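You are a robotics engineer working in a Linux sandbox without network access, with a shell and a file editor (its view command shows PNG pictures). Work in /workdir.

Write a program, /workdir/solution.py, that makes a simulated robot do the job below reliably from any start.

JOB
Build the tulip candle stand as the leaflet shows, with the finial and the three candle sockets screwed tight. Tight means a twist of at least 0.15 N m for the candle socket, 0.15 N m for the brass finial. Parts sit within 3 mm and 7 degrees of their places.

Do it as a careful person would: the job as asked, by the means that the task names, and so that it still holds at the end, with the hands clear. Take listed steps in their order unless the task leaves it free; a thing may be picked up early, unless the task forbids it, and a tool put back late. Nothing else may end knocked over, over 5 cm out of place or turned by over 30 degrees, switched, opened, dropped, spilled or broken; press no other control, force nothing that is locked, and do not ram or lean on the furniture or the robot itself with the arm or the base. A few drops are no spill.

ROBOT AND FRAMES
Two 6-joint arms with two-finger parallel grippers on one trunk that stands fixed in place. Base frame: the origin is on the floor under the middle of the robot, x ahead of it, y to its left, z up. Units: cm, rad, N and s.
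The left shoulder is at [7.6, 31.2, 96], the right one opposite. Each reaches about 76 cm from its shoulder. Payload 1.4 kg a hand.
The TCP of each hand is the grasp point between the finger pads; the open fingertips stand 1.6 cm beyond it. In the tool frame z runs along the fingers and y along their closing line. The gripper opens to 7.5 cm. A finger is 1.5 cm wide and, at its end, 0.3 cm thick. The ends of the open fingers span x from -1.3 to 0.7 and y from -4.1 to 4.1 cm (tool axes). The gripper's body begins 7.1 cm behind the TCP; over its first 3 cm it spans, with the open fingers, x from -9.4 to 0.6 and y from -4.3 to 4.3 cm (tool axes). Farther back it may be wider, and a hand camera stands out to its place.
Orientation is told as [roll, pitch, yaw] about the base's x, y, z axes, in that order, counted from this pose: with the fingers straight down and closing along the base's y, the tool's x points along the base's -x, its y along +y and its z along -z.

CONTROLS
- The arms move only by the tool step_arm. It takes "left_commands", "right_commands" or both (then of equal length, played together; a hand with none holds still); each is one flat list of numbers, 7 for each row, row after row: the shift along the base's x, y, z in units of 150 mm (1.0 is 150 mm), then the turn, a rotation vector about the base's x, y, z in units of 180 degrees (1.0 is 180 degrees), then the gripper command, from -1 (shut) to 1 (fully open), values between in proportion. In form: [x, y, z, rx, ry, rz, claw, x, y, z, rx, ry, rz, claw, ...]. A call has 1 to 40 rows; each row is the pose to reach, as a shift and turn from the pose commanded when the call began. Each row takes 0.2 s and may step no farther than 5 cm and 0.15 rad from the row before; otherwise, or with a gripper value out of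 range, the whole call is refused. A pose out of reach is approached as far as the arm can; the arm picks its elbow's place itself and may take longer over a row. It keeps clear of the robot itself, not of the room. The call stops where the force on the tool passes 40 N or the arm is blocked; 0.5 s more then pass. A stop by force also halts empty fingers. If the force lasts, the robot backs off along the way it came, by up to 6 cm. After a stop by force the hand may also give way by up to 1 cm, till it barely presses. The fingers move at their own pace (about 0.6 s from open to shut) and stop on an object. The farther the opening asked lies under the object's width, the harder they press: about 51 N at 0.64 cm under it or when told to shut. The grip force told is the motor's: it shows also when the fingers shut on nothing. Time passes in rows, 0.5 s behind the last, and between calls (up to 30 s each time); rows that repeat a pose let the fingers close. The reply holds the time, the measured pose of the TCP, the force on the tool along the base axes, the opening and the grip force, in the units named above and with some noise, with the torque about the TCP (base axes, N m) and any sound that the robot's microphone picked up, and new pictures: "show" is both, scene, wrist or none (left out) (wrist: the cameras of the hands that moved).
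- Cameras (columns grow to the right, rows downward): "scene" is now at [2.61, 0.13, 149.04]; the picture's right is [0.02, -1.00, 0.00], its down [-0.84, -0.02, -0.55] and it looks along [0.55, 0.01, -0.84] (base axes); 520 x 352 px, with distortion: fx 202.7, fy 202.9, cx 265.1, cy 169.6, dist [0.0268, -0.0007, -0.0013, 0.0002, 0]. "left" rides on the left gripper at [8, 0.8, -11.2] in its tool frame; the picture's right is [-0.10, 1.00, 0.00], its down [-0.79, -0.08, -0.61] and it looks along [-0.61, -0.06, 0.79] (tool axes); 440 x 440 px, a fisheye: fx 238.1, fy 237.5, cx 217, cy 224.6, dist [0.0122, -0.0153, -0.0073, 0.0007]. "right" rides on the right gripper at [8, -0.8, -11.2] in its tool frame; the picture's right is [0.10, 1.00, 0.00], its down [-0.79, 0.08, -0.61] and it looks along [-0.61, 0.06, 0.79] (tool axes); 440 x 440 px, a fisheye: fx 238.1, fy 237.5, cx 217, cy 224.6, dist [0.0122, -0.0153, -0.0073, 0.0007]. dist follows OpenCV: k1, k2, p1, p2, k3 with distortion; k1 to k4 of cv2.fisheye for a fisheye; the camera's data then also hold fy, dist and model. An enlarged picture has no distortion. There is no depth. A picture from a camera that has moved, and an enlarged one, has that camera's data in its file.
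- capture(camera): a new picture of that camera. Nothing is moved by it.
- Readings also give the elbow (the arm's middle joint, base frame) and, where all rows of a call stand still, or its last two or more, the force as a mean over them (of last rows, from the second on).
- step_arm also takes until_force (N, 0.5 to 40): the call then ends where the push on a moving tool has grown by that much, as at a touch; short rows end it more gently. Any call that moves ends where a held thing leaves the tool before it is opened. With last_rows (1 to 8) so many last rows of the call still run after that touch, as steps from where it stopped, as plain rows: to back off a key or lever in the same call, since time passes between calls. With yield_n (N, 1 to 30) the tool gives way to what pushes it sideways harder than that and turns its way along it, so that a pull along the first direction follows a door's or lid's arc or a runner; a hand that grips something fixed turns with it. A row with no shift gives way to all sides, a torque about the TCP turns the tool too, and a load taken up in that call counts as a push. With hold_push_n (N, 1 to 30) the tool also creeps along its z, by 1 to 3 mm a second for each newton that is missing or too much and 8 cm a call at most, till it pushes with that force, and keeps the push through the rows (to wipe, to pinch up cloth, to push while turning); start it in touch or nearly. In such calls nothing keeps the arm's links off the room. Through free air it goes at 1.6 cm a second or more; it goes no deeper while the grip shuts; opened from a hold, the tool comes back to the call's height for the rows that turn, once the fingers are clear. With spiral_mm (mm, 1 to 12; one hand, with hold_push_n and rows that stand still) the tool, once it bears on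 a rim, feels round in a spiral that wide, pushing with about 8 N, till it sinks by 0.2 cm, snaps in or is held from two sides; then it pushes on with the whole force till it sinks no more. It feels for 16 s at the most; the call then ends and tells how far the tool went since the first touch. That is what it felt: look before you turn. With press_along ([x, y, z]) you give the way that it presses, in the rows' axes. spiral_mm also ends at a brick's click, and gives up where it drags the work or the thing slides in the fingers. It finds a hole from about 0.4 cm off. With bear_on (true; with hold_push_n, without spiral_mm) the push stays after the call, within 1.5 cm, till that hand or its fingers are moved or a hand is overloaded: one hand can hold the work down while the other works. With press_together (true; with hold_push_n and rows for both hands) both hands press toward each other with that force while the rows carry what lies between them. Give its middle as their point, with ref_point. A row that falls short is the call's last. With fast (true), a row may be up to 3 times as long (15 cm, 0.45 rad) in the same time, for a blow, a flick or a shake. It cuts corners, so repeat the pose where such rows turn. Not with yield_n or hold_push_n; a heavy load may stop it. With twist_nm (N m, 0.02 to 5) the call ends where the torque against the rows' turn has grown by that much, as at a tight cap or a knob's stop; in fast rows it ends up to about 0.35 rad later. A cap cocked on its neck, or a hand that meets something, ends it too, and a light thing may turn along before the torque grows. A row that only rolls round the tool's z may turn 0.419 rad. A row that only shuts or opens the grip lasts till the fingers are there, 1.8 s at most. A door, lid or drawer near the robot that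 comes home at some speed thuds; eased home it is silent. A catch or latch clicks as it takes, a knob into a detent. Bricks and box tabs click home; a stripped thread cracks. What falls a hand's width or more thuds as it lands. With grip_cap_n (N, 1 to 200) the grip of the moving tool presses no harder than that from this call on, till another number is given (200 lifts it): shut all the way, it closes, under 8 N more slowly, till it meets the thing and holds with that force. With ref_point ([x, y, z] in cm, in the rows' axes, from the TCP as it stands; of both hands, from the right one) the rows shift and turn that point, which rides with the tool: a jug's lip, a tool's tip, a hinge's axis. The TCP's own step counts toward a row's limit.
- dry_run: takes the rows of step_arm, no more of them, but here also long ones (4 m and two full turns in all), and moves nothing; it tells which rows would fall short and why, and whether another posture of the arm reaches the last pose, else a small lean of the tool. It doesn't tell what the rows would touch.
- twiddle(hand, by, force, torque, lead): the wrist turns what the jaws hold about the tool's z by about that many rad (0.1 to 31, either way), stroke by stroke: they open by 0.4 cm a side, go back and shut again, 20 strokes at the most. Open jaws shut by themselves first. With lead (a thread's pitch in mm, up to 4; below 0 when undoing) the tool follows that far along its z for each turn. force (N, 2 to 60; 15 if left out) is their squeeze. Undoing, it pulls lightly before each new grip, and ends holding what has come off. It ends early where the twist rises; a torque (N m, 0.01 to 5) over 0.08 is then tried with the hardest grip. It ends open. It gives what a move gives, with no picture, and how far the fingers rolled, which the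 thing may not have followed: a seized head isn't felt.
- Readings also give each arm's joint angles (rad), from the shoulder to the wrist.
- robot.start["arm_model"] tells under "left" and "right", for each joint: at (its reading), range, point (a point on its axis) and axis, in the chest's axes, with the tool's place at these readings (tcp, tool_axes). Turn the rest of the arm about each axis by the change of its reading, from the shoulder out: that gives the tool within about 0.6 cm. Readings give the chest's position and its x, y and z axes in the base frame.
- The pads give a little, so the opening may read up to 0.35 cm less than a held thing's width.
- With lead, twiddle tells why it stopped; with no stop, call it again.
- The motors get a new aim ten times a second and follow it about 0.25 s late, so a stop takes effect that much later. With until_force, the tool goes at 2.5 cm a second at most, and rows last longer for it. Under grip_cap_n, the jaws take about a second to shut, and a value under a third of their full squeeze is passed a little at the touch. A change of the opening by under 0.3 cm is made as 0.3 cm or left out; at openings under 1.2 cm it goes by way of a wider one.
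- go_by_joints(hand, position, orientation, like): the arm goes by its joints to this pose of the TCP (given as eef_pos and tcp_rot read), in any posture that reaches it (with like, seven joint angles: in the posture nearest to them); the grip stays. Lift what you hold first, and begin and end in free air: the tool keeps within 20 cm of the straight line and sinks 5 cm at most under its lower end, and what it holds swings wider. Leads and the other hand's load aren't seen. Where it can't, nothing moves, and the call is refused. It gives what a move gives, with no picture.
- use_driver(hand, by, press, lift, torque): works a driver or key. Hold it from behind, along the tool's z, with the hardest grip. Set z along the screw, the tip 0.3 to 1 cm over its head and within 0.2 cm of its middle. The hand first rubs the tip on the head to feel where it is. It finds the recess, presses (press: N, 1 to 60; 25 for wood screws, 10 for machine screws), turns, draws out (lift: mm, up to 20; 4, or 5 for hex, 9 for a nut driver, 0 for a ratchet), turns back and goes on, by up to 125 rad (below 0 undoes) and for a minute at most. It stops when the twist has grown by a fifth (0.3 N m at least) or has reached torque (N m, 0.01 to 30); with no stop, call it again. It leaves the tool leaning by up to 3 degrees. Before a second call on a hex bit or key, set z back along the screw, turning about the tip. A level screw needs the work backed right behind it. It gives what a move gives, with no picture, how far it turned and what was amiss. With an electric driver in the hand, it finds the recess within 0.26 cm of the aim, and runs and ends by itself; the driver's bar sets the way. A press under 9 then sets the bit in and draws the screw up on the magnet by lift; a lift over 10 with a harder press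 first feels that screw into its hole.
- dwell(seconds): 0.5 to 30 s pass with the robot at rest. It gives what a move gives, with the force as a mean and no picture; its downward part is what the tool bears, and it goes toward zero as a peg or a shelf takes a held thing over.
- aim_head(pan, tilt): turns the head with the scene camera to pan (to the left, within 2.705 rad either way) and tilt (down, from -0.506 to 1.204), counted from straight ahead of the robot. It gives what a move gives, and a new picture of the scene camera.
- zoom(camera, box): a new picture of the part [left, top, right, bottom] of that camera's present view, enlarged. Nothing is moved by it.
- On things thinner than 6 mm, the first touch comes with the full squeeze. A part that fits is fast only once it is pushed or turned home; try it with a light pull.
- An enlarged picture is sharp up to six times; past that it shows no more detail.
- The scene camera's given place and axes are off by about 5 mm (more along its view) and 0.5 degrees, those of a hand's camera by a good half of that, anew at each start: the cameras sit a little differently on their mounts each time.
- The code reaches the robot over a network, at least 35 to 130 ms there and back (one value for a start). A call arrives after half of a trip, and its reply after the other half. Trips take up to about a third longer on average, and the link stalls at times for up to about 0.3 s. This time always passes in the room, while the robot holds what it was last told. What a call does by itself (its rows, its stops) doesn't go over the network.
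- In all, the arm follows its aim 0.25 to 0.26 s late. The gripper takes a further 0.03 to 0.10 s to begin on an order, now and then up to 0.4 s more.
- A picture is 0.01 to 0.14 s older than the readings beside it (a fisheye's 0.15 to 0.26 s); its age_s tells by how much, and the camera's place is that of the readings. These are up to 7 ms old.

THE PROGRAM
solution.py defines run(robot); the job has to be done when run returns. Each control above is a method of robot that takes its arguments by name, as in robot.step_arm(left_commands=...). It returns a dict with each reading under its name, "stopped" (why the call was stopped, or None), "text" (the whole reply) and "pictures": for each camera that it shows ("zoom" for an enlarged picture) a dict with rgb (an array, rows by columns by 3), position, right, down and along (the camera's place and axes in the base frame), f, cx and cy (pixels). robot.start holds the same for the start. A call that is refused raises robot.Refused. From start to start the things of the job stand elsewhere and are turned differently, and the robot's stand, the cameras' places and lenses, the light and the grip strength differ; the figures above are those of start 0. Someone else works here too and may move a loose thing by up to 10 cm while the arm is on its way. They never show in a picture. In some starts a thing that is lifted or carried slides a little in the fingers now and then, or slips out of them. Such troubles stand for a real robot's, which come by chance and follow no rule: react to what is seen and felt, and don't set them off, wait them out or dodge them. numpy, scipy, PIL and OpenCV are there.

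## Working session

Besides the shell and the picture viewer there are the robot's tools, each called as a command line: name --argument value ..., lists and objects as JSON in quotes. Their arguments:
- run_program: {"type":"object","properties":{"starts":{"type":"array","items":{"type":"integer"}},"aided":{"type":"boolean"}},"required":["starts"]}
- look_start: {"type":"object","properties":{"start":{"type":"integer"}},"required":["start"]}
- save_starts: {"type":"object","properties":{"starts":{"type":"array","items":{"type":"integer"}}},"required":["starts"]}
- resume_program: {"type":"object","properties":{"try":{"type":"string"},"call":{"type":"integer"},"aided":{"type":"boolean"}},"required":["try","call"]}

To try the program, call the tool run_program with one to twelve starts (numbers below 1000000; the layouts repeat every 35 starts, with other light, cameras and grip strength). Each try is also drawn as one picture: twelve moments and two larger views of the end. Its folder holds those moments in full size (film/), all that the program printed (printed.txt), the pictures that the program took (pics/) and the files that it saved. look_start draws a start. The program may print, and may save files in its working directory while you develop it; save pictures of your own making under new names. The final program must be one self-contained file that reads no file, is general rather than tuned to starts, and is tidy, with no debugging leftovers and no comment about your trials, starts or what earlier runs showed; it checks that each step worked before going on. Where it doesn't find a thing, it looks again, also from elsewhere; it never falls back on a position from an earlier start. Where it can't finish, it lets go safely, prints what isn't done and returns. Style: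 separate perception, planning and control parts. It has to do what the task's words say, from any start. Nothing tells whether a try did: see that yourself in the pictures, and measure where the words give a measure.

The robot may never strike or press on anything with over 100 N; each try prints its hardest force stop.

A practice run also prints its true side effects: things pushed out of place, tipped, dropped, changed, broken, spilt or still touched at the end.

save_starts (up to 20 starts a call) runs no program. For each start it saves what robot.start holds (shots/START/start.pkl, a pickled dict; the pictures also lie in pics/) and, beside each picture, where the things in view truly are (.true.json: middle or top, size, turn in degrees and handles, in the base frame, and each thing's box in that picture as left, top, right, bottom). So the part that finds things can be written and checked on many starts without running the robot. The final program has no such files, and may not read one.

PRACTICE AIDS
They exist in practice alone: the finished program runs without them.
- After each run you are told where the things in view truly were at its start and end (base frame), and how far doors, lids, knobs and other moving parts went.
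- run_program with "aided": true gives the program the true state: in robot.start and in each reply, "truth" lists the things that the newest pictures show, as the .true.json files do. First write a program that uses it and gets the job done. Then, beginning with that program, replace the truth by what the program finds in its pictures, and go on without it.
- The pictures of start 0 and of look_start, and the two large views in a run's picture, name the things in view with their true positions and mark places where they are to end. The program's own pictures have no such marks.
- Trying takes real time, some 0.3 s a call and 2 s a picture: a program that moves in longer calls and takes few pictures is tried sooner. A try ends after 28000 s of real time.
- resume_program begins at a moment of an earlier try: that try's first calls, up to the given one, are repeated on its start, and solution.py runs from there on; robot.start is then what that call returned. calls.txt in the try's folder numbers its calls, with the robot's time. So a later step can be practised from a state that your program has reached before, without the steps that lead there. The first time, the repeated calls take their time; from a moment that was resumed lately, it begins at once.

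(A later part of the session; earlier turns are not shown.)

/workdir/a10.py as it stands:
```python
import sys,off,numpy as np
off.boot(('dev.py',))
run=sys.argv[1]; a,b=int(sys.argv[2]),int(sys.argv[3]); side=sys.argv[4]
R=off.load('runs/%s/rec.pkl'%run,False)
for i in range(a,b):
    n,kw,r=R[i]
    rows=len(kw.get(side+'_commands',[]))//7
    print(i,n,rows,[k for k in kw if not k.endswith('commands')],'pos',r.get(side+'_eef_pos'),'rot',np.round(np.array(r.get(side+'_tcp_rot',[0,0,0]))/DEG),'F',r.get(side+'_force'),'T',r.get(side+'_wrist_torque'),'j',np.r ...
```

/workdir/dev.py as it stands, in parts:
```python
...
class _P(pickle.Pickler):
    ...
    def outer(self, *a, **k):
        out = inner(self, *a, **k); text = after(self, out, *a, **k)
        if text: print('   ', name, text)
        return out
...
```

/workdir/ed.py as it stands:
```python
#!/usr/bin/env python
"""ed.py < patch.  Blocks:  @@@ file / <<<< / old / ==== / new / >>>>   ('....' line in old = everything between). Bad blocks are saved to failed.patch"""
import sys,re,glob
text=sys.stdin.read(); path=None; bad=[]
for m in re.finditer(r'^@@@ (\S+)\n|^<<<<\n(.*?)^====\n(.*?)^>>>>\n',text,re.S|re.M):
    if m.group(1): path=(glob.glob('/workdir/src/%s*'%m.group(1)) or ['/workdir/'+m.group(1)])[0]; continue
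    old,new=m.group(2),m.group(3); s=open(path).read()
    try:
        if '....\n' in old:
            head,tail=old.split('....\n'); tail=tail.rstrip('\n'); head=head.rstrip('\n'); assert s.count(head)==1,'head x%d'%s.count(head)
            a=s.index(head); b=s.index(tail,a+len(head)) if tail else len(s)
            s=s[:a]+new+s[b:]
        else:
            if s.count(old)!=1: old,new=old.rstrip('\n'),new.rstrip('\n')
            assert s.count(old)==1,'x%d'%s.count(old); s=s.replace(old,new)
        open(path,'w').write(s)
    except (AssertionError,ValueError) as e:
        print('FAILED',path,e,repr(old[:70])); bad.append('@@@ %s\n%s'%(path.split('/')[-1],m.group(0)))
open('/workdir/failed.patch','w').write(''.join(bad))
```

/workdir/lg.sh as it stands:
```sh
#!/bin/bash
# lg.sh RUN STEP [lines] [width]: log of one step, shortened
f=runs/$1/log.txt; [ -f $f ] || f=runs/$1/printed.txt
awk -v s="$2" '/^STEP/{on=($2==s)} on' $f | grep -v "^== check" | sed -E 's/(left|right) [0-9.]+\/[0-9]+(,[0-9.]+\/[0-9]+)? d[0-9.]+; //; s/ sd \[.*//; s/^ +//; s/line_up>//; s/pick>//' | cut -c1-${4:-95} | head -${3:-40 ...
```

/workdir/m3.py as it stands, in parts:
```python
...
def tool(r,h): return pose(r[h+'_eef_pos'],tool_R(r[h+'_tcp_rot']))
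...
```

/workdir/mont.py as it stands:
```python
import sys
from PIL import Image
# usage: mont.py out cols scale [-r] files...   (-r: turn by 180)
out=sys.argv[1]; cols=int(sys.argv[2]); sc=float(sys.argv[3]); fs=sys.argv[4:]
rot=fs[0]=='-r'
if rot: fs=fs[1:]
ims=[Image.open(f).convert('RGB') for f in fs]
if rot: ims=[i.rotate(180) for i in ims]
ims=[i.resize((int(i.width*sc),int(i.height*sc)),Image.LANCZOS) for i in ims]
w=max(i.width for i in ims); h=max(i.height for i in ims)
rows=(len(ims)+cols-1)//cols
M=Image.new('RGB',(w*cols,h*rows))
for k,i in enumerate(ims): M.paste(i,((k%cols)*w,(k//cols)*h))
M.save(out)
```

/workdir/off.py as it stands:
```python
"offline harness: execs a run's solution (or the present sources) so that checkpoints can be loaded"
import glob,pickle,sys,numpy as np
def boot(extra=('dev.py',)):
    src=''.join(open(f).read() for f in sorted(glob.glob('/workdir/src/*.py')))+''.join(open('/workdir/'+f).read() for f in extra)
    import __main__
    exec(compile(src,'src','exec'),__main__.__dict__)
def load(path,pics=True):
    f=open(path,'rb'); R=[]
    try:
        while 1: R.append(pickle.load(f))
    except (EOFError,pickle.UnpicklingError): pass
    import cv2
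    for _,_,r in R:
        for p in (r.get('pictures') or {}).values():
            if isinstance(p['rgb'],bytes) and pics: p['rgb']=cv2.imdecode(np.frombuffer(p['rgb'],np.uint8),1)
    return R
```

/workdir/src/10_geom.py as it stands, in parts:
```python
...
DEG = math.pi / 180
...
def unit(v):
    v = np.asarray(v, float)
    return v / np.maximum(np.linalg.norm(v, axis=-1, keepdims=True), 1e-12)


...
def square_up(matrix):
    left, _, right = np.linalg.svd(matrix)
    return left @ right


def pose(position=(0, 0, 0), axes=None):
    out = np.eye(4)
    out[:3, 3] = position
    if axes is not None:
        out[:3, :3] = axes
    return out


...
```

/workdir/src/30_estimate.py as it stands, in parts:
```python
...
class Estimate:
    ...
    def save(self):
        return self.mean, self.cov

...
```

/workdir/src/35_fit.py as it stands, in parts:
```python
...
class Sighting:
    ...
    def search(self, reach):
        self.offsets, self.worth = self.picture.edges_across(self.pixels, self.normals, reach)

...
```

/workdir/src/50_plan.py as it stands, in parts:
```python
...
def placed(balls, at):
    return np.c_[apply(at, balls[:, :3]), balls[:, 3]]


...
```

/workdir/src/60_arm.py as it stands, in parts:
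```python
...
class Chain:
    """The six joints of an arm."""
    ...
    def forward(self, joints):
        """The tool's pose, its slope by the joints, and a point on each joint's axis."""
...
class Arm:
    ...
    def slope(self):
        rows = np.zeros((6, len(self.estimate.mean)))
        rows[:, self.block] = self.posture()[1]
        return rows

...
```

View /workdir/v/a.png

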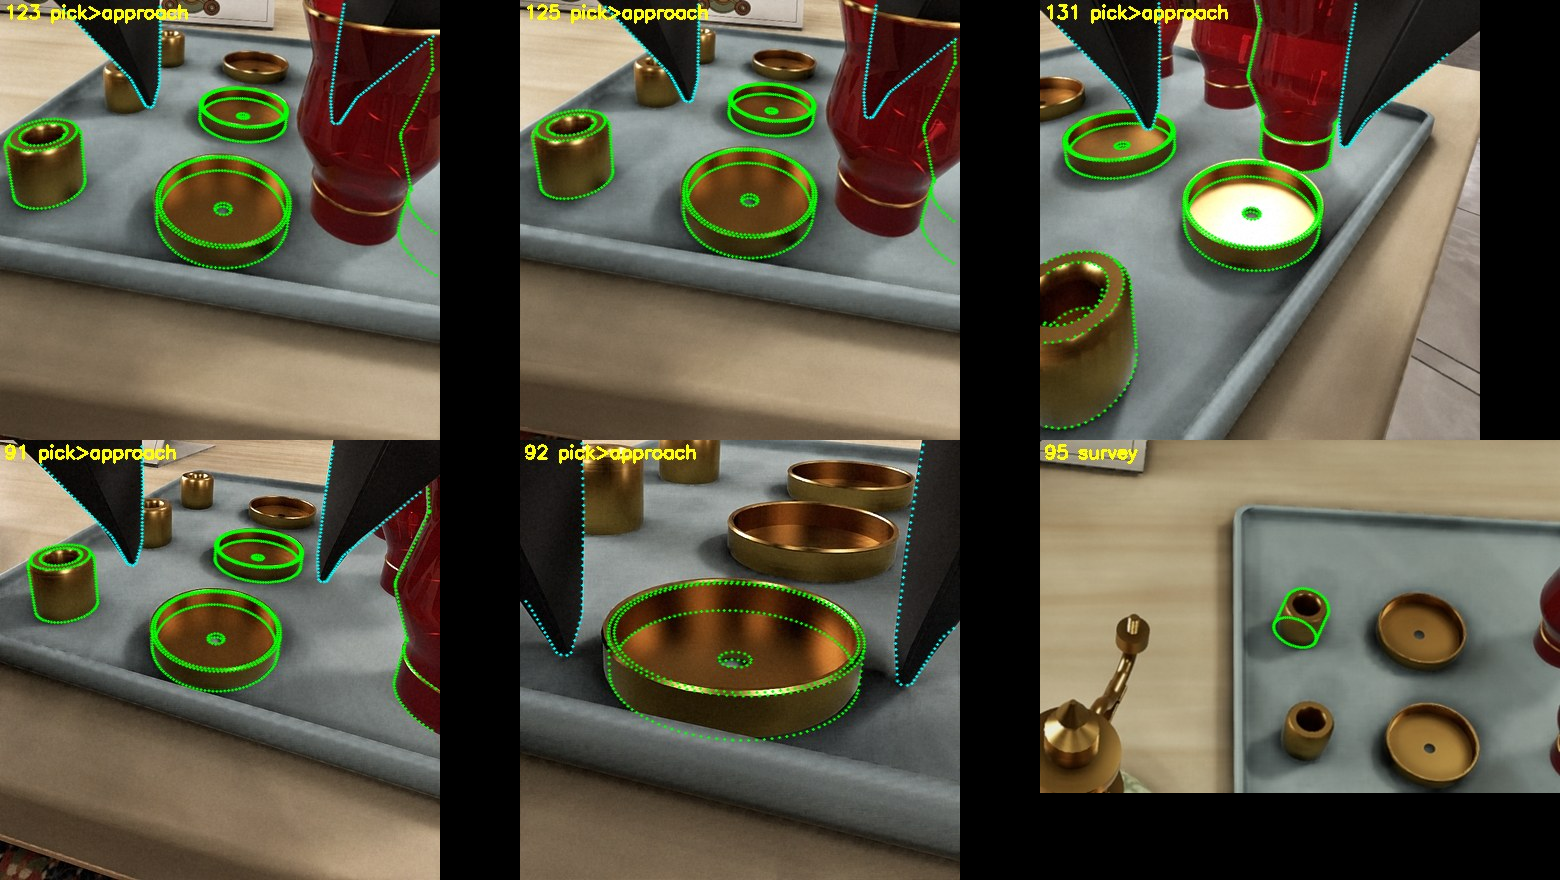

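```bash
cd /workdir; for s in candle1 candle2 candle3; do ./lg.sh 021_start37 $s 200 170 | grep -v "^#.*\(poise\|lower\|check_s\)\|^inspect\|^align" | head -24; done; grep -B2 -A3 "no arm can" runs/021_start49/log.txt runs/021_start51/log.txt | cut -c1-150 | sed 's/runs.021_start//'
```

```text
STEP candle1 clock 1919 [50.9 -5.9 89.7]
choose_fetch left at [40.4 22.6 74.7] tilt 40 az -10
#156 approach: candle 0.57/145 d13.9; candle 0.68/175 d12.1
#157 approach: candle 0.79/172 d0.4
clasp w 1.33 sq 12
#158 pick: candle 0.67/70 d1.1
#159 line_up: candle 0.74/70,0.77/59 d0.7; foot 0.17/44,0.00/4 d5.7; branch 0.80/66,0.64/75 d5.0; pan 0.64/276,0.64/260 d6.8
Trouble: the foot is not where it was
#160 survey: foot 0.52/360 d1.0; branch 0.28/53 d1.1; branch 0.63/58 d0.9; branch 0.59/71 d0.9; pan 0.70/332 d1.2; pan 0.68/303 d2.8; disc 0.68/161 d1.1; finial 0.60/170 
#161 survey: glass 0.00/0,0.00/0,0.72/441 d0.7; glass 0.00/0,0.00/0,0.74/446 d1.5; glass 0.00/0,0.00/0,0.72/450 d1.7; candle 0.44/185,0.44/185,0.00/0 d1.0; candle 0.50/18
survey lost [] foot [43.2 -2.5 74.1]
#162 line_up: candle 0.76/70,0.76/76 d0.8; foot 0.67/48,0.51/44 d6.5; branch 0.81/65,0.58/123 d5.8; pan 0.62/276,0.55/266 d6.1
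STEP candle2 clock 2016 [36.3 -7.3 89.7]
choose_fetch left at [49.  22.7 74.7] tilt 30 az -10
#166 approach: candle 0.71/175 d6.0; candle 0.56/148 d7.3
Trouble: the fingers met something on their way to the candle
#167 survey: foot 0.54/359 d0.8; branch 0.32/53 d0.6; branch 0.64/58 d1.0; branch 0.58/71 d1.1; pan 0.72/333 d1.9; pan 0.69/305 d1.7; disc 0.69/161 d0.9; finial 0.60/170 
adopt candle [ 75.5 -17.9  74.9] yaw 89 score 0.54
#168 survey: glass 0.00/0,0.00/0,0.72/441 d0.7; glass 0.00/0,0.00/0,0.74/446 d1.5; glass 0.00/0,0.00/0,0.71/450 d1.7; candle 0.50/181,0.50/181,0.00/0 d2.3; candle 0.52/11
#169 survey: candle 0.49/112 d0.1
survey lost [] foot [43.2 -2.6 74.2]
choose_fetch left at [57.7 22.7 74.7] tilt 30 az -10
#170 approach: candle 0.72/175 d1.3
#171 approach: candle 0.79/173 d0.6
clasp w 1.31 sq 12
#172 pick: candle 0.63/71 d1.7
#173 line_up: candle 0.77/49,0.73/73 d0.8; foot 0.56/247,0.62/27 d7.9; branch 0.63/67,0.00/0 d6.5; finial 0.55/164,0.59/147 d5.8
STEP candle3 clock 2113 [42.3  5.9 89.7]
Trouble: no arm can take a candle to its place
#177 survey: foot 0.55/357 d1.2; branch 0.31/53 d1.1; branch 0.65/58 d1.2; branch 0.57/72 d1.2; pan 0.71/333 d1.4; pan 0.72/304 d1.5; disc 0.66/160 d1.2; finial 0.58/169 
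adopt candle [ 75.5 -17.9  74.8] yaw 89 score 0.53
#178 survey: glass 0.00/0,0.00/0,0.74/446 d1.5; glass 0.00/0,0.00/0,0.71/450 d1.7; glass 0.00/0,0.00/0,0.72/441 d0.7; candle 0.43/112,0.00/0,0.42/112 d3.4
#179 survey: candle 0.48/112 d0.7
survey lost [] foot [43.3 -2.6 74.1]
Trouble: no arm can take a candle to its place
#180 survey: foot 0.55/357 d0.1; branch 0.31/53 d0.1; branch 0.65/58 d0.1; branch 0.57/72 d0.1; pan 0.72/333 d0.1; pan 0.72/304 d0.1; disc 0.67/160 d0.1; finial 0.58/169 
adopt candle [ 75.5 -17.9  74.8] yaw 89 score 0.54
#181 survey: glass 0.00/0,0.00/0,0.71/441 d0.7; glass 0.00/0,0.00/0,0.74/446 d1.6; glass 0.00/0,0.00/0,0.72/450 d1.7; candle 0.44/112,0.00/0,0.42/112 d3.4
#182 survey: candle 0.47/112 d0.7
survey lost [] foot [43.3 -2.6 74.1]
Trouble: no arm can take a candle to its place
#183 survey: foot 0.55/356 d0.0; branch 0.31/53 d0.0; branch 0.65/58 d0.0; branch 0.57/72 d0.1; pan 0.72/333 d0.0; pan 0.72/304 d0.1; disc 0.67/160 d0.1; finial 0.58/169 
adopt candle [ 75.5 -17.9  74.8] yaw 89 score 0.54
#184 survey: glass 0.00/0,0.00/0,0.74/446 d1.6; glass 0.00/0,0.00/0,0.72/441 d0.7; glass 0.00/0,0.00/0,0.72/450 d1.7; candle 0.43/112,0.00/0,0.43/112 d3.0
#185 survey: candle 0.45/112 d1.0
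survey lost [] foot [43.3 -2.6 74.1]
Trouble: no arm can take a candle to its place
#186 survey: foot 0.55/357 d0.0; branch 0.32/53 d0.0; branch 0.65/59 d0.0; branch 0.57/72 d0.1; pan 0.72/333 d0.0; pan 0.72/304 d0.1; disc 0.68/160 d0.0; finial 0.59/169 
adopt candle [ 75.5 -17.9  74.8] yaw 89 score 0.54
#187 survey: glass 0.00/0,0.00/0,0.74/446 d1.6; glass 0.00/0,0.00/0,0.71/441 d0.7; glass 0.00/0,0.00/0,0.72/450 d1.7; candle 0.43/112,0.00/0,0.42/112 d2.9
#188 survey: candle 0.44/112 d0.8
49/log.txt-  #206 need>search_with: candle 0.47/113 d8.6
49/log.txt-  #207 need>search_with: candle 0.59/113 d63.5
49/log.txt:Trouble: no arm can take a candle to its place
49/log.txt-  #208 survey: foot 0.56/330 d1.1; branch 0.34/46 d1.2; branch 0.57/66 d1.0; branch 0.61/63 d0.9; disc 0.67/162 d1.1; finial 
49/log.txt-  #209 survey: glass 0.00/0,0.00/0,0.75/446 d0.6; glass 0.00/0,0.00/0,0.72/450 d0.4; glass 0.00/0,0.00/0,0.69/373 d2.5; candl
49/log.txt-    survey lost [] foot [37.9 -2.8 74. ]
--
51/log.txt-  #145 survey: socket 0.61/123 d0.2
51/log.txt-    survey lost [] foot [38.5 -1.3 73.6]
51/log.txt:Trouble: no arm can take a candle socket to its place
51/log.txt-  #146 survey: foot 0.54/340 d0.1; branch 0.56/64 d0.2; branch 0.32/94 d0.1; branch 0.64/62 d0.2; disc 0.67/164 d0.2; finial 
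51/log.txt-    adopt candle socket [ 35.8 -25.2  75.6] yaw -20 score 0.82
51/log.txt-  #147 survey: glass 0.00/0,0.00/0,0.70/415 d2.7; glass 0.00/0,0.00/0,0.72/444 d1.9; glass 0.00/0,0.00/0,0.70/445 d0.4; socke
```

```bash
cd /workdir; python mont.py v/a.png 3 1 runs/021_start37/f166.jpg runs/021_start37/f169.jpg runs/021_start37/f159.jpg  runs/021_start49/f206.jpg runs/021_start49/f207.jpg runs/021_start51/f145.jpg; python - <<'E'
from PIL import Image
a=Image.open('/workdir/v/a.png'); print(a.size)
ims=[Image.open('/workdir/runs/'+f) for f in '021_start37/f166.jpg 021_start37/f169.jpg 021_start51/f145.jpg 021_start49/f207.jpg'.split()]
M=Image.new('RGB',(1500,800)); 
M.paste(ims[0],(0,0)); M.paste(ims[1],(445,0)); M.paste(ims[2],(970,0)); M.paste(ims[3],(0,440)); M.paste(Image.open('/workdir/runs/021_start37/f168.jpg').resize((1040,235)),(445,440))
M.save('/workdir/v/a.png')
E
grep -n "survey\|Trouble\|choose_fetch\|adopt" runs/021_start51/log.txt | sed -n '8,50p' | grep -v "#" | cut -c1-120
```

```text
(2640, 880)
221:    choose_fetch right at [ 38.7 -23.5  74.4] tilt 30 az 10
225:Trouble: stopped in row 1 (right hand): the force on the tool passed its limit at 40 N (the readings are from after 
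227:    adopt candle socket [ 55.  -15.8  75.8] yaw -20 score 0.85
230:    survey lost [] foot [38.4 -1.4 73.7]
231:    choose_fetch right at [ 38.8 -23.5  74.3] tilt 30 az 10
248:    choose_fetch right at [ 47.6 -23.7  74.2] tilt 30 az 10
265:    choose_fetch right at [ 56.3 -23.9  74.2] tilt 30 az 10
282:    choose_fetch right at [ 39.2 -15.7  74.2] tilt 30 az 20
320:    choose_fetch right at [ 47.9 -16.   74.2] tilt 30 az 20
357:    choose_fetch right at [ 55.2 -15.6  75.5] tilt 110 az -23
363:    adopt candle socket [ 35.8 -25.2  75.6] yaw -20 score 0.82
366:    survey lost [] foot [38.5 -1.3 73.6]
367:Trouble: no arm can take a candle socket to its place
369:    adopt candle socket [ 35.8 -25.2  75.6] yaw -20 score 0.82
372:    survey lost [] foot [38.5 -1.3 73.6]
373:    choose_fetch right at [ 35.8 -25.3  75.6] tilt 120 az -21
380:    survey lost [] foot [38.5 -1.3 73.6]
381:    choose_fetch right at [ 37.1 -24.   74.2] tilt 30 az 10
386:Trouble: stopped in row 7 (right hand): the held thing left the tool; the commanded pose is now the measured one
388:    adopt candle socket [ 38.1 -25.5  75.6] yaw -20 score 0.91
391:    survey lost [] foot [38.5 -1.3 73.6]
392:    choose_fetch right at [ 38.  -25.5  75.6] tilt 120 az -22
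397:    adopt candle socket [ 35.9 -23.7  75.7] yaw 10 score 0.77
400:    survey lost [] foot [38.5 -1.2 73.6]
401:    choose_fetch right at [ 35.8 -23.7  76. ] tilt 80 az 9
450:    choose_fetch left at [35.4 32.2 74.2] tilt 30 az 0
```

View /workdir/v/a.png

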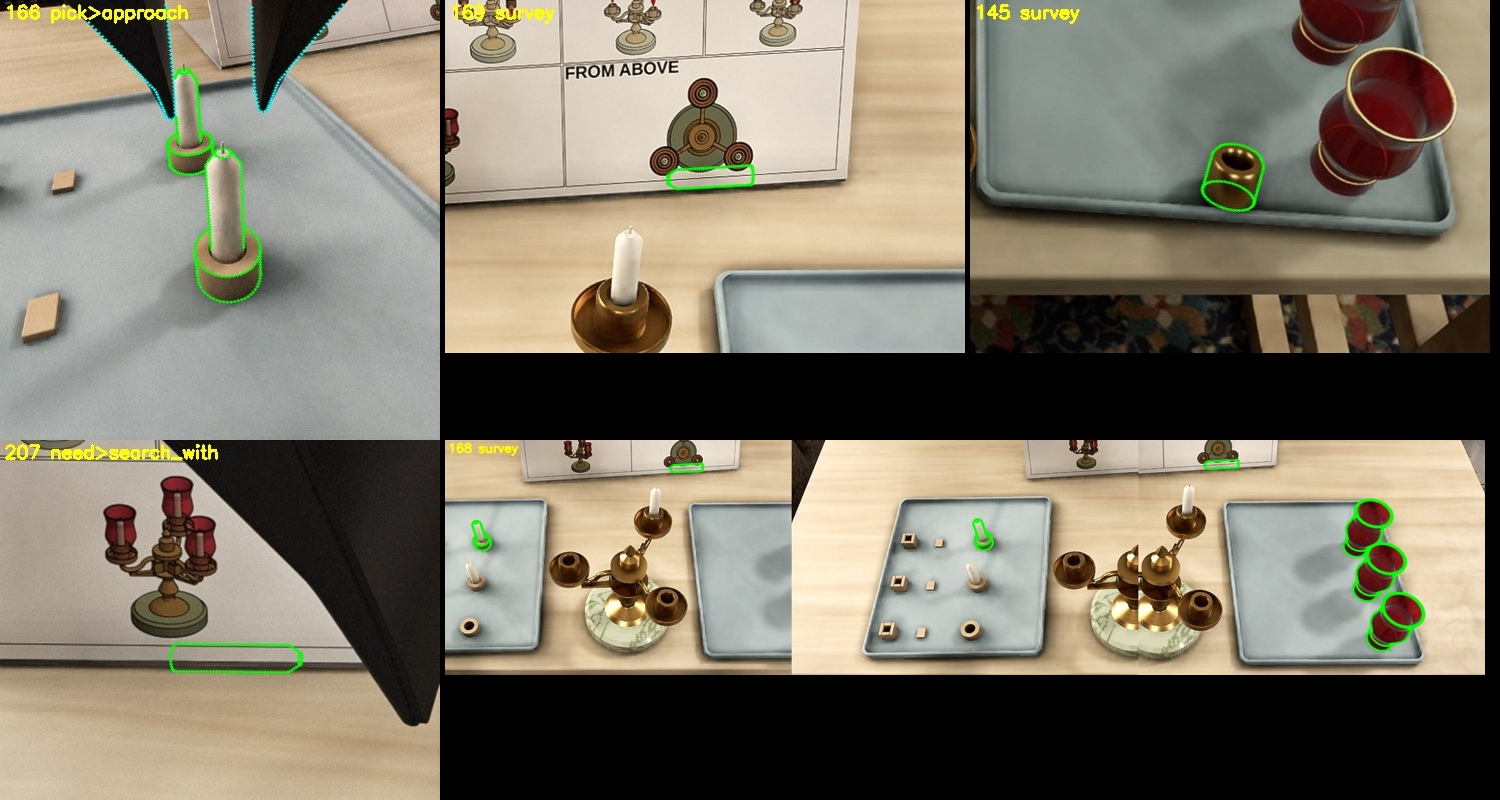

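```bash
cd /workdir; sed -n 357,362p runs/021_start51/log.txt | cut -c1-140; cat x9.py; for r in 43 52 54; do echo == $r; grep -E "DROP|adopt|REPICK|Trouble|Giving|choose_fetch|TRUTH|survey lost" runs/021_start$r/log.txt | cut -c1-125 | head -48; done
```

```text
    choose_fetch right at [ 55.2 -15.6  75.5] tilt 110 az -23
  #139 pick>approach: right 0.79/152 d0.0; socket 0.56/122 d6.9
  #140 pick>approach: right 0.67/133 d0.0; socket 0.35/122 d0.6
  #141 pick: right 0.55/115 d0.0; socket 0.33/109 d0.7
  #142 pick retry: right 0.53/126 d0.0; socket 0.42/100 d9.9
  #143 survey: foot 0.54/339 d4.4; branch 0.56/64 d4.5; branch 0.32/94 d5.0; branch 0.64/62 d3.8; disc 0.66/164 d4.4; finial 0.47/171 d4.4; 
def claim(n):
    for k in range(n):
        try: os.close(os.open('/workdir/v/slot%d' % k, os.O_CREAT | os.O_EXCL)); return k
        except FileExistsError: pass
        except OSError: return None
_build = Job.build
def build_x(job):
    slot = claim(3); print('slot', slot, os.getcwd())
    if slot is None: return _build(job)
    job.prepare(); rng = np.random.default_rng(slot); hands, plan, eyes = job.hands, job.plan, job.eyes
    for n, kind in enumerate([CANDLE, BRANCH, SOCKET, GLASS, CANDLE, BRANCH, FINIAL, SOCKET, PAN, CANDLE, GLASS, BRANCH, DISC]):
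        print('STEP drop%d%s' % (n, kind.name.split()[-1]), 'clock %.0f' % job.robot.clock)
        try:
            parts = [p for p in eyes.loose if p.kind is kind and not is_lying(p.at) and not any(np.linalg.norm(p.at[:2, 3] - d) < 0.5 for d in job.__dict__.setdefault('dd', []))]
            move = plan.choose_fetch(parts)
            if not move: continue
            arm, part = move[:2]; hands.pick(*move)
            share, up = rng.uniform(0, 0.65), rng.uniform(2, 13)
            goal = shifted(arm.at, share * (eyes.foot.at[:3, 3] - arm.at[:3, 3]) * (1, 1, 0) + up * share ** 0.3 * Z)
            hands.go(arm, goal); print('DROP', kind, F(part.at[:3, 3]), 'call', job.robot.n)
            arm.grip(kind.opening); arm.held = None; eyes.lose(part)
            job.recover(); checkpoint(job, 'drop%d' % n)
            lying = [p for p in eyes.loose if is_lying(p.at) and p.kind is kind]
            move = plan.choose_fetch(lying) if n in (0, 1, 2, 3, 6) else None
            if move:
                hands.pick(*move); print('REPICKED'); hands.put_down(move[0]); job.recover()
        except Trouble as t:
            print('Trouble:', t)
            try: job.recover()
            except Trouble as t: print('Trouble: again', t)
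Job.build = build_x
== 43
    survey lost [] foot [51.8 -0.  73.9]
    choose_fetch left at [44.6 24.8 74.3] tilt 30 az -10
DROP candle [44.3 13.5 81.3] call 45
    adopt candle [44.  12.9 74.4] yaw -90 score 0.89
    adopt candle [44.1  7.5 74.4] yaw 89 score 0.70
    survey lost [] foot [43.3 -2.5 73.7]
    choose_fetch left at [44.1 13.  74.4] tilt 110 az -90
Trouble: the fingers met something on their way to the candle
    adopt candle [44.1  7.1 74.4] yaw 89 score 0.78
    survey lost [] foot [43.3 -2.5 73.7]
    choose_fetch left at [44.9 37.3 74.3] tilt 30 az 0
DROP branch [44.8 36.6 77.9] call 78
    adopt candle [44.2  7.  74.4] yaw 89 score 0.78
    survey lost [] foot [43.4 -2.5 73.7]
    choose_fetch right at [ 42.  -19.9  74.3] tilt 30 az 20
DROP candle socket [ 42.6 -10.7  87.1] call 98
    adopt candle [44.2  7.  74.4] yaw 89 score 0.80
    survey lost [] foot [43.3 -2.5 73.7]
    choose_fetch right at [ 41.5 -37.1  74.3] tilt 30 az -10
DROP glass [ 42.2 -23.2  84.8] call 118
    adopt glass [ 41.3 -22.3  76.1] yaw 99 score 0.62
    adopt candle [44.2  7.1 74.4] yaw 89 score 0.79
    survey lost [] foot [43.4 -2.5 73.7]
    choose_fetch right at [ 41.2 -22.1  76.2] tilt 100 az 98
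REPICKED
    adopt glass [ 44.  -22.8  76.2] yaw -9 score 0.69
    adopt candle socket [ 49.4 -18.9  75.8] yaw -40 score 0.64
    adopt candle [44.2  8.2 74.4] yaw 89 score 0.57
    adopt candle [44.1  7.  74.4] yaw 89 score 0.76
    survey lost [wax pan] foot [43.4 -2.4 73.7]
    choose_fetch left at [53.3 24.7 74.3] tilt 30 az -10
DROP candle [50.2 15.  86.5] call 165
    adopt glass [ 44.  -22.8  76.2] yaw -9 score 0.69
    adopt candle [44.1  7.  74.4] yaw 89 score 0.78
    adopt candle [44.1  8.2 74.4] yaw 89 score 0.59
    survey lost [wax pan] foot [43.4 -2.4 73.7]
    choose_fetch left at [45.3 35.  74.3] tilt 30 az 0
Trouble: the branch is not where it was
    adopt glass [ 44.  -22.8  76.2] yaw -9 score 0.70
    adopt branch [43.9 36.7 74.8] yaw 0 score 0.36
    adopt candle socket [ 49.3 -19.1  75.8] yaw -30 score 0.67
    adopt candle [44.1  7.  74.4] yaw 89 score 0.78
    adopt candle [44.3  8.2 74.4] yaw 89 score 0.55
    survey lost [wax pan, branch] foot [43.4 -2.4 73.7]
    choose_fetch left at [47.7 18.3 74.3] tilt 30 az -20
DROP finial [45.3  7.1 78.7] call 201
    adopt glass [ 44.  -22.8  76.2] yaw -9 score 0.69
    adopt branch [60.3 13.9 74.2] yaw -169 score 0.37
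== 52
    survey lost [candle] foot [42.8 -2.  74.2]
    choose_fetch left at [40.1 26.4 74.4] tilt 30 az -10
DROP candle [39.4 21.2 80.6] call 49
    adopt candle [42.3 22.9 75.1] yaw -149 score 0.47
    adopt candle [63.2 14.6 74.5] yaw -90 score 0.42
    survey lost [candle, candle] foot [35.4 -2.9 73.8]
    choose_fetch left at [40.1 39.  74.4] tilt 30 az 0
DROP branch [37.7 20.  80. ] call 69
    adopt candle [37.3 20.1 75.2] yaw 30 score 0.41
    adopt candle [62.8  6.7 74.6] yaw 89 score 0.41
    survey lost [] foot [35.3 -2.9 73.9]
    choose_fetch right at [ 33.  -22.5  74.5] tilt 30 az 20
DROP candle socket [ 34.3 -14.8  85.2] call 89
    adopt candle socket [ 27.4 -15.7  75.3] yaw -30 score 0.78
    adopt candle [ 66.6 -19.6  74.6] yaw 99 score 0.45
    adopt candle [ 66.3 -17.2  74.6] yaw 99 score 0.48
    survey lost [candle] foot [35.4 -2.9 73.9]
    choose_fetch left at [ 27.2 -15.8  75.3] tilt 100 az -24
Trouble: the fingers met something on their way to the candle socket
    adopt candle socket [ 29.8 -16.9  75.4] yaw 159 score 0.68
    adopt candle [ 66.3 -17.2  74.6] yaw 99 score 0.46
    adopt candle [ 65.5 -13.   74.6] yaw -80 score 0.43
    survey lost [candle] foot [35.4 -2.9 73.9]
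    choose_fetch right at [ 33.5 -39.7  74.5] tilt 30 az -20
DROP glass [ 33.6 -35.2  78.7] call 125
    adopt candle socket [ 28.3 -17.6  75.5] yaw 70 score 0.63
    adopt candle [ 66.3 -17.1  74.7] yaw 99 score 0.46
    adopt candle [ 66.1 -21.5  74.7] yaw 90 score 0.42
    survey lost [] foot [35.4 -2.8 74. ]
    choose_fetch left at [48.4 26.4 74.6] tilt 30 az 0
DROP candle [45.9 21.2 82.5] call 150
    adopt candle socket [ 28.3 -17.6  75.5] yaw 70 score 0.67
    adopt candle [ 66.3 -17.   74.7] yaw 99 score 0.47
    adopt candle [ 67.7 -27.9  74.7] yaw 99 score 0.43
    adopt candle [52.5 22.8 75.3] yaw -169 score 0.52
    survey lost [wax pan, candle] foot [35.4 -2.8 74. ]
    choose_fetch left at [38.  20.8 74.6] tilt 30 az -29
DROP branch [37.2 13.9 80.6] call 173
    adopt candle socket [ 28.3 -17.6  75.5] yaw 70 score 0.65
    adopt candle [52.4 22.8 75.4] yaw -169 score 0.53
    adopt candle [ 66.3 -17.   74.8] yaw 99 score 0.46
    adopt candle [37.  20.1 75.4] yaw 30 score 0.45
    survey lost [wax pan, candle] foot [35.4 -2.8 74.1]
    choose_fetch left at [34.1 20.1 74.7] tilt 30 az -20
DROP finial [35.  13.4 84.4] call 199
    adopt candle socket [ 28.3 -17.6  75.5] yaw 70 score 0.64
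    adopt candle [51.8 23.1 75.4] yaw -159 score 0.53
    adopt candle [46.4 21.7 75.4] yaw 10 score 0.53
== 54
    survey lost [] foot [48.  -5.4 73.8]
    choose_fetch left at [37.9 21.5 74.1] tilt 30 az -10
DROP candle [38.5 13.  86. ] call 46
    adopt candle [73.1 12.9 74.3] yaw -90 score 0.49
    survey lost [candle] foot [39.2 -3.9 73.6]
    choose_fetch left at [36.8 34.  74.2] tilt 30 az 0
DROP branch [36.8 31.3 83.5] call 66
    adopt candle [73.   7.4 74.5] yaw 89 score 0.46
    survey lost [] foot [39.1 -3.8 73.8]
    choose_fetch right at [ 38.6 -25.1  74.4] tilt 30 az 10
Trouble: stopped in row 6 (right hand): the held thing left the tool; the commanded pose is now the measured one
    adopt candle socket [ 36.9 -22.6  75.8] yaw -100 score 0.74
    adopt candle [30.8 27.1 74.5] yaw -90 score 0.48
    survey lost [] foot [39.1 -3.8 73.8]
    choose_fetch right at [ 38.6 -42.3  74.4] tilt 30 az -20
DROP glass [ 39.1 -21.5  82.9] call 106
    adopt glass [ 37.6 -16.7  75.7] yaw 39 score 0.72
    adopt candle socket [ 36.9 -22.5  75.9] yaw -100 score 0.74
    adopt candle [30.8 26.9 74.6] yaw -90 score 0.48
    survey lost [] foot [39.2 -3.7 73.9]
    choose_fetch right at [ 37.3 -16.3  75.8] tilt 120 az 37
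REPICKED
    adopt glass [ 49.3 -28.   77.2] yaw -9 score 0.61
    adopt candle socket [ 36.9 -22.6  75.9] yaw -100 score 0.75
    survey lost [wax pan] foot [39.1 -3.8 73.9]
    choose_fetch left at [46.2 22.2 74.5] tilt 30 az -10
DROP candle [43.8 12.9 79.1] call 154
    adopt glass [ 49.3 -28.   77.2] yaw -9 score 0.61
    adopt candle socket [ 36.9 -22.6  75.9] yaw -100 score 0.74
    adopt candle [73.3 10.3 74.6] yaw 100 score 0.45
    adopt candle [45.1 -1.2 74.6] yaw 89 score 0.45
    survey lost [wax pan] foot [39.1 -3.8 73.9]
    choose_fetch left at [36.7 31.  74.5] tilt 30 az -10
DROP branch [37.8 17.3 83.8] call 176
    adopt glass [ 49.3 -27.9  77.2] yaw -9 score 0.61
    adopt branch [ 34.6 -36.8  74.9] yaw 100 score 0.36
    adopt candle socket [ 36.9 -22.6  75.9] yaw -100 score 0.74
    adopt candle [39.  11.8 75.2] yaw 29 score 0.54
    adopt candle [38.8  5.8 74.6] yaw -30 score 0.52
    adopt candle [42.9  3.4 74.6] yaw 150 score 0.52
    survey lost [wax pan, wax pan, branch] foot [39.1 -3.8 73.9]
    choose_fetch left at [41.1 15.3 74.5] tilt 30 az -70
DROP finial [40.4 11.3 84. ] call 203
    adopt glass [ 49.3 -27.9  77.2] yaw -9 score 0.61
    adopt finial [40.4  8.6 75.2] yaw -70 score 0.60
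    adopt candle socket [ 36.9 -22.6  75.9] yaw -100 score 0.73
    adopt candle [41.7 15.5 75.2] yaw 119 score 0.69
    adopt candle [38.3  4.8 74.6] yaw -19 score 0.61
```

```bash
cd /workdir; cat > a19.py <<'E'
import sys,off,numpy as np,glob
off.boot(('dev.py',))
first=True
for run in sum((sorted(glob.glob('runs/%s_*'%p)) for p in sys.argv[1:]),[]):
    try: R=off.load(run+'/rec.pkl',False)
    except FileNotFoundError: continue
    for i,(n,kw,r) in enumerate(R):
        s=r.get('stopped') or ''
        if 'left the tool' in s or 'blocked' in s:
            side='left' if 'left_commands' in kw else 'right'
            j=i-1
            while side+'_eef_pos' not in R[j][2]: j-=1
            print(run[5:],i,side,'rows',len(kw[side+'_commands'])//7,'from',np.round(R[j][2][side+'_eef_pos'],1),'w',R[j][2][side+'_grip_width'],'to',np.round(r[side+'_eef_pos'],1),s[11:60])
print(R[0][2]['truth'][0])
E
python a19.py 015 017 021 | cut -c1-330
```

```text
015_start2 476 right rows 17 from [ 40.1 -18.4  81.2] w 2.79 to [ 40.3 -18.3  86.9] row 10 (right hand): the held thing left the tool
015_start7 80 right rows 17 from [ 22.6 -16.4  88.8] w 7.46 to [ 24.  -40.   98.9] row 14 (left hand): the held thing left the tool;
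017_start10 36 right rows 19 from [54.9  3.8 86.8] w 0.96 to [48.9  5.7 87. ] row 19 (right hand): the arm was blocked; the com
017_start5 52 left rows 13 from [37.3 34.6 78.4] w 1.69 to [37.4 34.6 81.3] row 13 (left hand): the held thing left the tool;
017_start6 31 right rows 13 from [51.  10.1 86. ] w 0.99 to [46.6 11.4 85.8] row 13 (right hand): the arm was blocked; the com
021_start40 490 right rows 13 from [ 45.2 -25.1  76.1] w 5.59 to [ 45.6 -25.   78.1] row 7 (right hand): the held thing left the tool;
021_start45 34 right rows 19 from [55.   3.1 86.8] w 0.96 to [48.9  5.6 87.1] row 19 (right hand): the arm was blocked; the com
021_start51 748 right rows 21 from [ 35.  -25.2  79.6] w 2.83 to [ 34.9 -24.7  87.8] row 7 (right hand): the held thing left the tool;
021_start54 86 right rows 6 from [ 37.  -25.1  79.4] w 2.8 to [ 37.6 -20.9  83.9] row 6 (right hand): the held thing left the tool;
{'name': 'candle stand foot', 'centre': [47.2, -4.4, 81.9], 'size': [13.6, 13.8, 15.8], 'yaw': -112.0, 'tilt': 0, 'foot_top_z': [74.0, 89.8]}
```

```bash
cd /workdir; ./ed.py <<'E'
@@@ 10
<<<<
from functools import cached_property
====
from functools import cached_property, lru_cache
>>>>
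@@@ 50
<<<<
TILTS = np.array([30, 35, 25, 40, 20, 45]) * DEG
====
TILTS = np.array([30, 35, 25, 40, 20, 45, 15, 10]) * DEG

# Balls (along the link, across it, radius) that stand for the upper arm, the forearm and the wrist.
LINK_BALLS = ([(along, 0, 4.7) for along in np.linspace(4, 26, 6)],
              [(4, -4.5, 5.8), (10, -3, 4.2), (15, -3, 4.4), (20, -2, 4.3), (25, -0.3, 5.3)],
              [(2.8, 0.6, 4.4), (9.9, -2.7, 3.6), (5.9, 3.2, 3.6)])
# How far forward, sideways and up the plate that carries the arms and the head's post reach.
TRUNK = np.array([(16.0, 42.5, 86.2), (1.0, 4.0, 150.0)])
>>>>
<<<<
def hand_balls(opening):
    """Balls (x, y, z, radius) in the tool's axes that stand for the fingers, the gripper, the camera and the wrist."""
====
@lru_cache(maxsize=64)
def hand_balls(opening):
    """Balls (x, y, z, radius) in the tool's axes that stand for the fingers, the gripper and the camera."""
>>>>
<<<<
    balls += [(-4.4, 0, z, 3.4) for z in (-13, -17, -21, -25)]
====
    balls += [(-4.4, 0, z, 3.4) for z in (-13, -17)]
>>>>
<<<<
def arm_balls(arm, joints):
....
class Planner:
====
def apart(balls, others):
    """The gap between two sets of balls."""
    return float(np.min(cdist(balls[:, :3], others[:, :3]) - balls[:, 3:] - others[:, 3]))


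def box_gaps(beyond):
    """Distances from a box, from how far points lie beyond its faces along the last axis."""
    return np.linalg.norm(np.maximum(beyond, 0), axis=-1) + np.minimum(beyond.max(axis=-1), 0)


class Posture:
    """Balls that stand for an arm at some joint angles."""

    def __init__(self, chain, joints, opening):
        self.tool, slope, points = chain.forward(joints)
        links = []
        for start, end, balls in zip(points[1:], points[2:], map(np.array, LINK_BALLS)):
            along = unit(end - start)
            links.append(np.c_[start + balls[:, :2] @ (along, np.cross(slope[3:, 1], along)), balls[:, 2]])
        self.hand = placed(hand_balls(round(opening, 1)), self.tool)
        self.inner = np.vstack([[(*(chain.base + height * Z), 5.2) for height in (-3, 1, 5)], links[0]])
        self.outer = np.vstack([*links[1:], self.hand])
        self.whole = np.vstack([self.inner, self.outer])

    def freedom(self, others):
        """How far the arm is from where the robot would halt it: at its trunk, at itself or at postures of the other arm."""
        points = np.c_[self.outer[:, 0], np.abs(self.outer[:, 1]), self.outer[:, 2]]
        trunk = np.min(box_gaps(points[:, None] - TRUNK) - self.outer[:, 3:])
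        return min([trunk - 0.8, apart(self.hand, self.inner) - 0.8] + [apart(self.whole, o.whole) - 1.8 for o in others])


class Obstacles:
    """Parts as upright cylinders, and a floor."""

    def __init__(self, parts, floor):
        rows = [part.cylinders() for part in parts]
        self.cylinders, self.floor = np.vstack(rows + [(0, 0, -1e3, 0, 0)]), floor

    def clearance(self, balls):
        beyond = np.stack([cdist(balls[:, :2], self.cylinders[:, :2]), np.abs(balls[:, 2:3] - self.cylinders[:, 2])], axis=2)
        gaps = box_gaps(beyond - self.cylinders[:, 3:]).min(axis=1)
        return float(np.min(np.minimum(gaps, balls[:, 2] - self.floor) - balls[:, 3]))


>>>>
@@@ 10
<<<<
from scipy.spatial import ConvexHull
====
from scipy.spatial import ConvexHull
from scipy.spatial.distance import cdist
>>>>
E
cat > a20.py <<'E'
import off,numpy as np,pickle,re,time
off.boot(())
G={0:[],1:[]};FREE=[];CAM=[]
t=time.time();n=0
for s in (0,2,3):
    model,cp,ca,out=pickle.load(open('runs/022_start%d/dry.pkl'%s,'rb'))
    ch={k:Chain(model[k],pose(cp,square_up(np.array(ca).T))) for k in model}
    for i,(side,track,oj,oa,text) in enumerate(out):
        m=re.search(r'\(row (\d+): (.*?); short by ([\d.]+) cm and ([\d.]+) rad',text)
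        c=ch[side]; o=Posture(ch['left' if side=='right' else 'right'],oj,7.5)
        if m and 'meet' in m.group(2):
            k=int(m.group(1))-1
            if k<8: continue
            a,b=c.forward(track[k-1])[0],c.forward(track[k])[0]
            step=np.linalg.norm((a-b)[:3,3]); x=k-min(float(m.group(3))/max(step,0.1),2); i0=int(x); j=track[i0]+(x-i0)*(track[min(i0+1,39)]-track[i0])
            p=Posture(c,j,7.5); g=p.freedom([o]); G['other' in m.group(2)].append(g); n+=1
            if 'body' in m.group(2) and p.hand[-3,2]<88 and p.hand[-3,0]<20 and p.tool[0,3]>25: CAM.append(g)
        elif not m: FREE.append(min(Posture(c,t_,7.5).freedom([o]) for t_ in track[-1:]))
for k in G: print(k,len(G[k]),np.percentile(G[k],[5,25,50,75,90,95,99,100]).round(2))
print('camera at plate',len(CAM),np.percentile(CAM,[0,25,50,75,100]).round(2)); print('free wrongly barred',np.mean(np.array(FREE)<0),np.min(FREE)); 
t=time.time()
for _ in range(200): Posture(c,j,7.5).freedom([o])
print((time.time()-t)/200)
E
python a20.py
```

```text
0 430 [-2.13 -1.43 -0.64 -0.37  0.03  0.41  1.01  1.27]
1 1241 [-4.78 -3.67 -2.8  -1.65 -0.75 -0.24  0.34  1.37]
camera at plate 76 [-2.63 -1.9  -1.52 -1.19 -0.26]
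free wrongly barred 0.22718052738336714 -5.693672328623429
0.000649646520614624
```

```bash
cd /workdir; python a10.py 021_start37 $(grep -n "checkpoint candle2" runs/021_start37/log.txt | sed 's/.*call //') $(( $(grep -n "checkpoint candle2" runs/021_start37/log.txt | sed 's/.*call //') + 9 )) left | cut -c1-170; python a10.py 021_start43 52 62 left | cut -c1-170; python mont.py v/a.png 3 1 $(grep -B3 "Trouble: the fingers met" runs/021_start43/log.txt | grep -o "#[0-9]* pick>app" | head -2| sed 's/#//; s/ .*//' | xargs printf "runs/021_start43/f%03d.jpg ") runs/021_start37/f166.jpg
```

```text
887 zoom 0 ['camera', 'box'] pos None rot [0. 0. 0.] F None T None j [0] 
888 step_arm 0 [] pos [51.04, -6.45, 99.47] rot [ -4. -44. -36.] F [-2.6, 1.7, -1.6] T [-0.02, -0.02, -0.06] j [0.66 0.72 0.   0.94 0.71 1.52 0.03] 
889 step_arm 31 [] pos [49.88, 22.71, 84.97] rot [ -5. -34.  -6.] F [0.4, -1.1, 0.4] T [0.02, -0.02, 0.03] j [0.14 0.43 0.   1.92 0.2  1.5  0.03] 
890 zoom 0 ['camera', 'box'] pos None rot [0. 0. 0.] F None T None j [0] 
891 step_arm 18 [] pos [50.25, 22.07, 80.49] rot [ -5. -34.  -7.] F [1.0, -0.4, 1.4] T [0.0, 0.03, 0.04] j [0.15 0.54 0.   1.96 0.05 1.5  0.02] 
892 step_arm 4 [] pos [50.19, 22.01, 80.44] rot [ -5. -34.  -7.] F [-0.2, 0.6, 1.4] T [-0.01, 0.03, 0.02] j [0.15 0.54 0.   1.96 0.05 1.5  0.03] 
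893 step_arm 17 [] pos [49.84, 22.01, 87.82] rot [ -5. -33.  -7.] F [0.5, -0.3, 0.0] T [-0.03, -0.05, 0.0] j [0.15 0.38 0.   1.84 0.33 1.5  0.02] 
894 step_arm 0 [] pos [49.85, 22.01, 87.85] rot [ -5. -34.  -7.] F [-0.3, 0.6, -2.3] T [-0.03, -0.02, 0.0] j [0.15 0.38 0.   1.84 0.33 1.5  0.02] 
895 step_arm 0 [] pos [49.87, 22.0, 87.87] rot [ -5. -34.  -7.] F [0.5, 0.2, -1.1] T [-0.01, -0.01, 0.0] j [0.15 0.38 0.   1.84 0.33 1.5  0.02] 
52 zoom 0 ['camera', 'box'] pos None rot [0. 0. 0.] F None T None j [0] 
53 zoom 0 ['camera', 'box'] pos None rot [0. 0. 0.] F None T None j [0] 
54 zoom 0 ['camera', 'box'] pos None rot [0. 0. 0.] F None T None j [0] 
55 zoom 0 ['camera', 'box'] pos None rot [0. 0. 0.] F None T None j [0] 
56 zoom 0 ['camera', 'box'] pos None rot [0. 0. 0.] F None T None j [0] 
57 step_arm 27 [] pos [42.93, 11.37, 79.44] rot [ -3. -16. -92.] F [-0.5, -0.3, 0.7] T [0.04, -0.01, 0.0] j [ 0.45  0.71  0.    1.59  0.77  1.29 -1.16] 
58 zoom 0 ['camera', 'box'] pos None rot [0. 0. 0.] F None T None j [0] 
59 step_arm 4 [] pos [43.18, 11.71, 79.86] rot [ -3. -18. -92.] F [2.0, -1.3, -0.4] T [0.03, 0.02, 0.02] j [ 0.43  0.69  0.    1.61  0.75  1.26 -1.18] 
60 step_arm 15 [] pos [43.1, 11.09, 76.88] rot [ -2. -20. -93.] F [-0.8, 3.2, 7.9] T [-0.82, 0.02, -0.16] j [ 0.43  0.75  0.    1.64  0.66  1.24 -1.19] 
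61 step_arm 4 [] pos [43.14, 11.01, 76.85] rot [ -2. -20. -94.] F [1.0, 3.4, 5.8] T [-0.64, 0.05, -0.11] j [ 0.43  0.75  0.    1.65  0.65  1.23 -1.19] 
```

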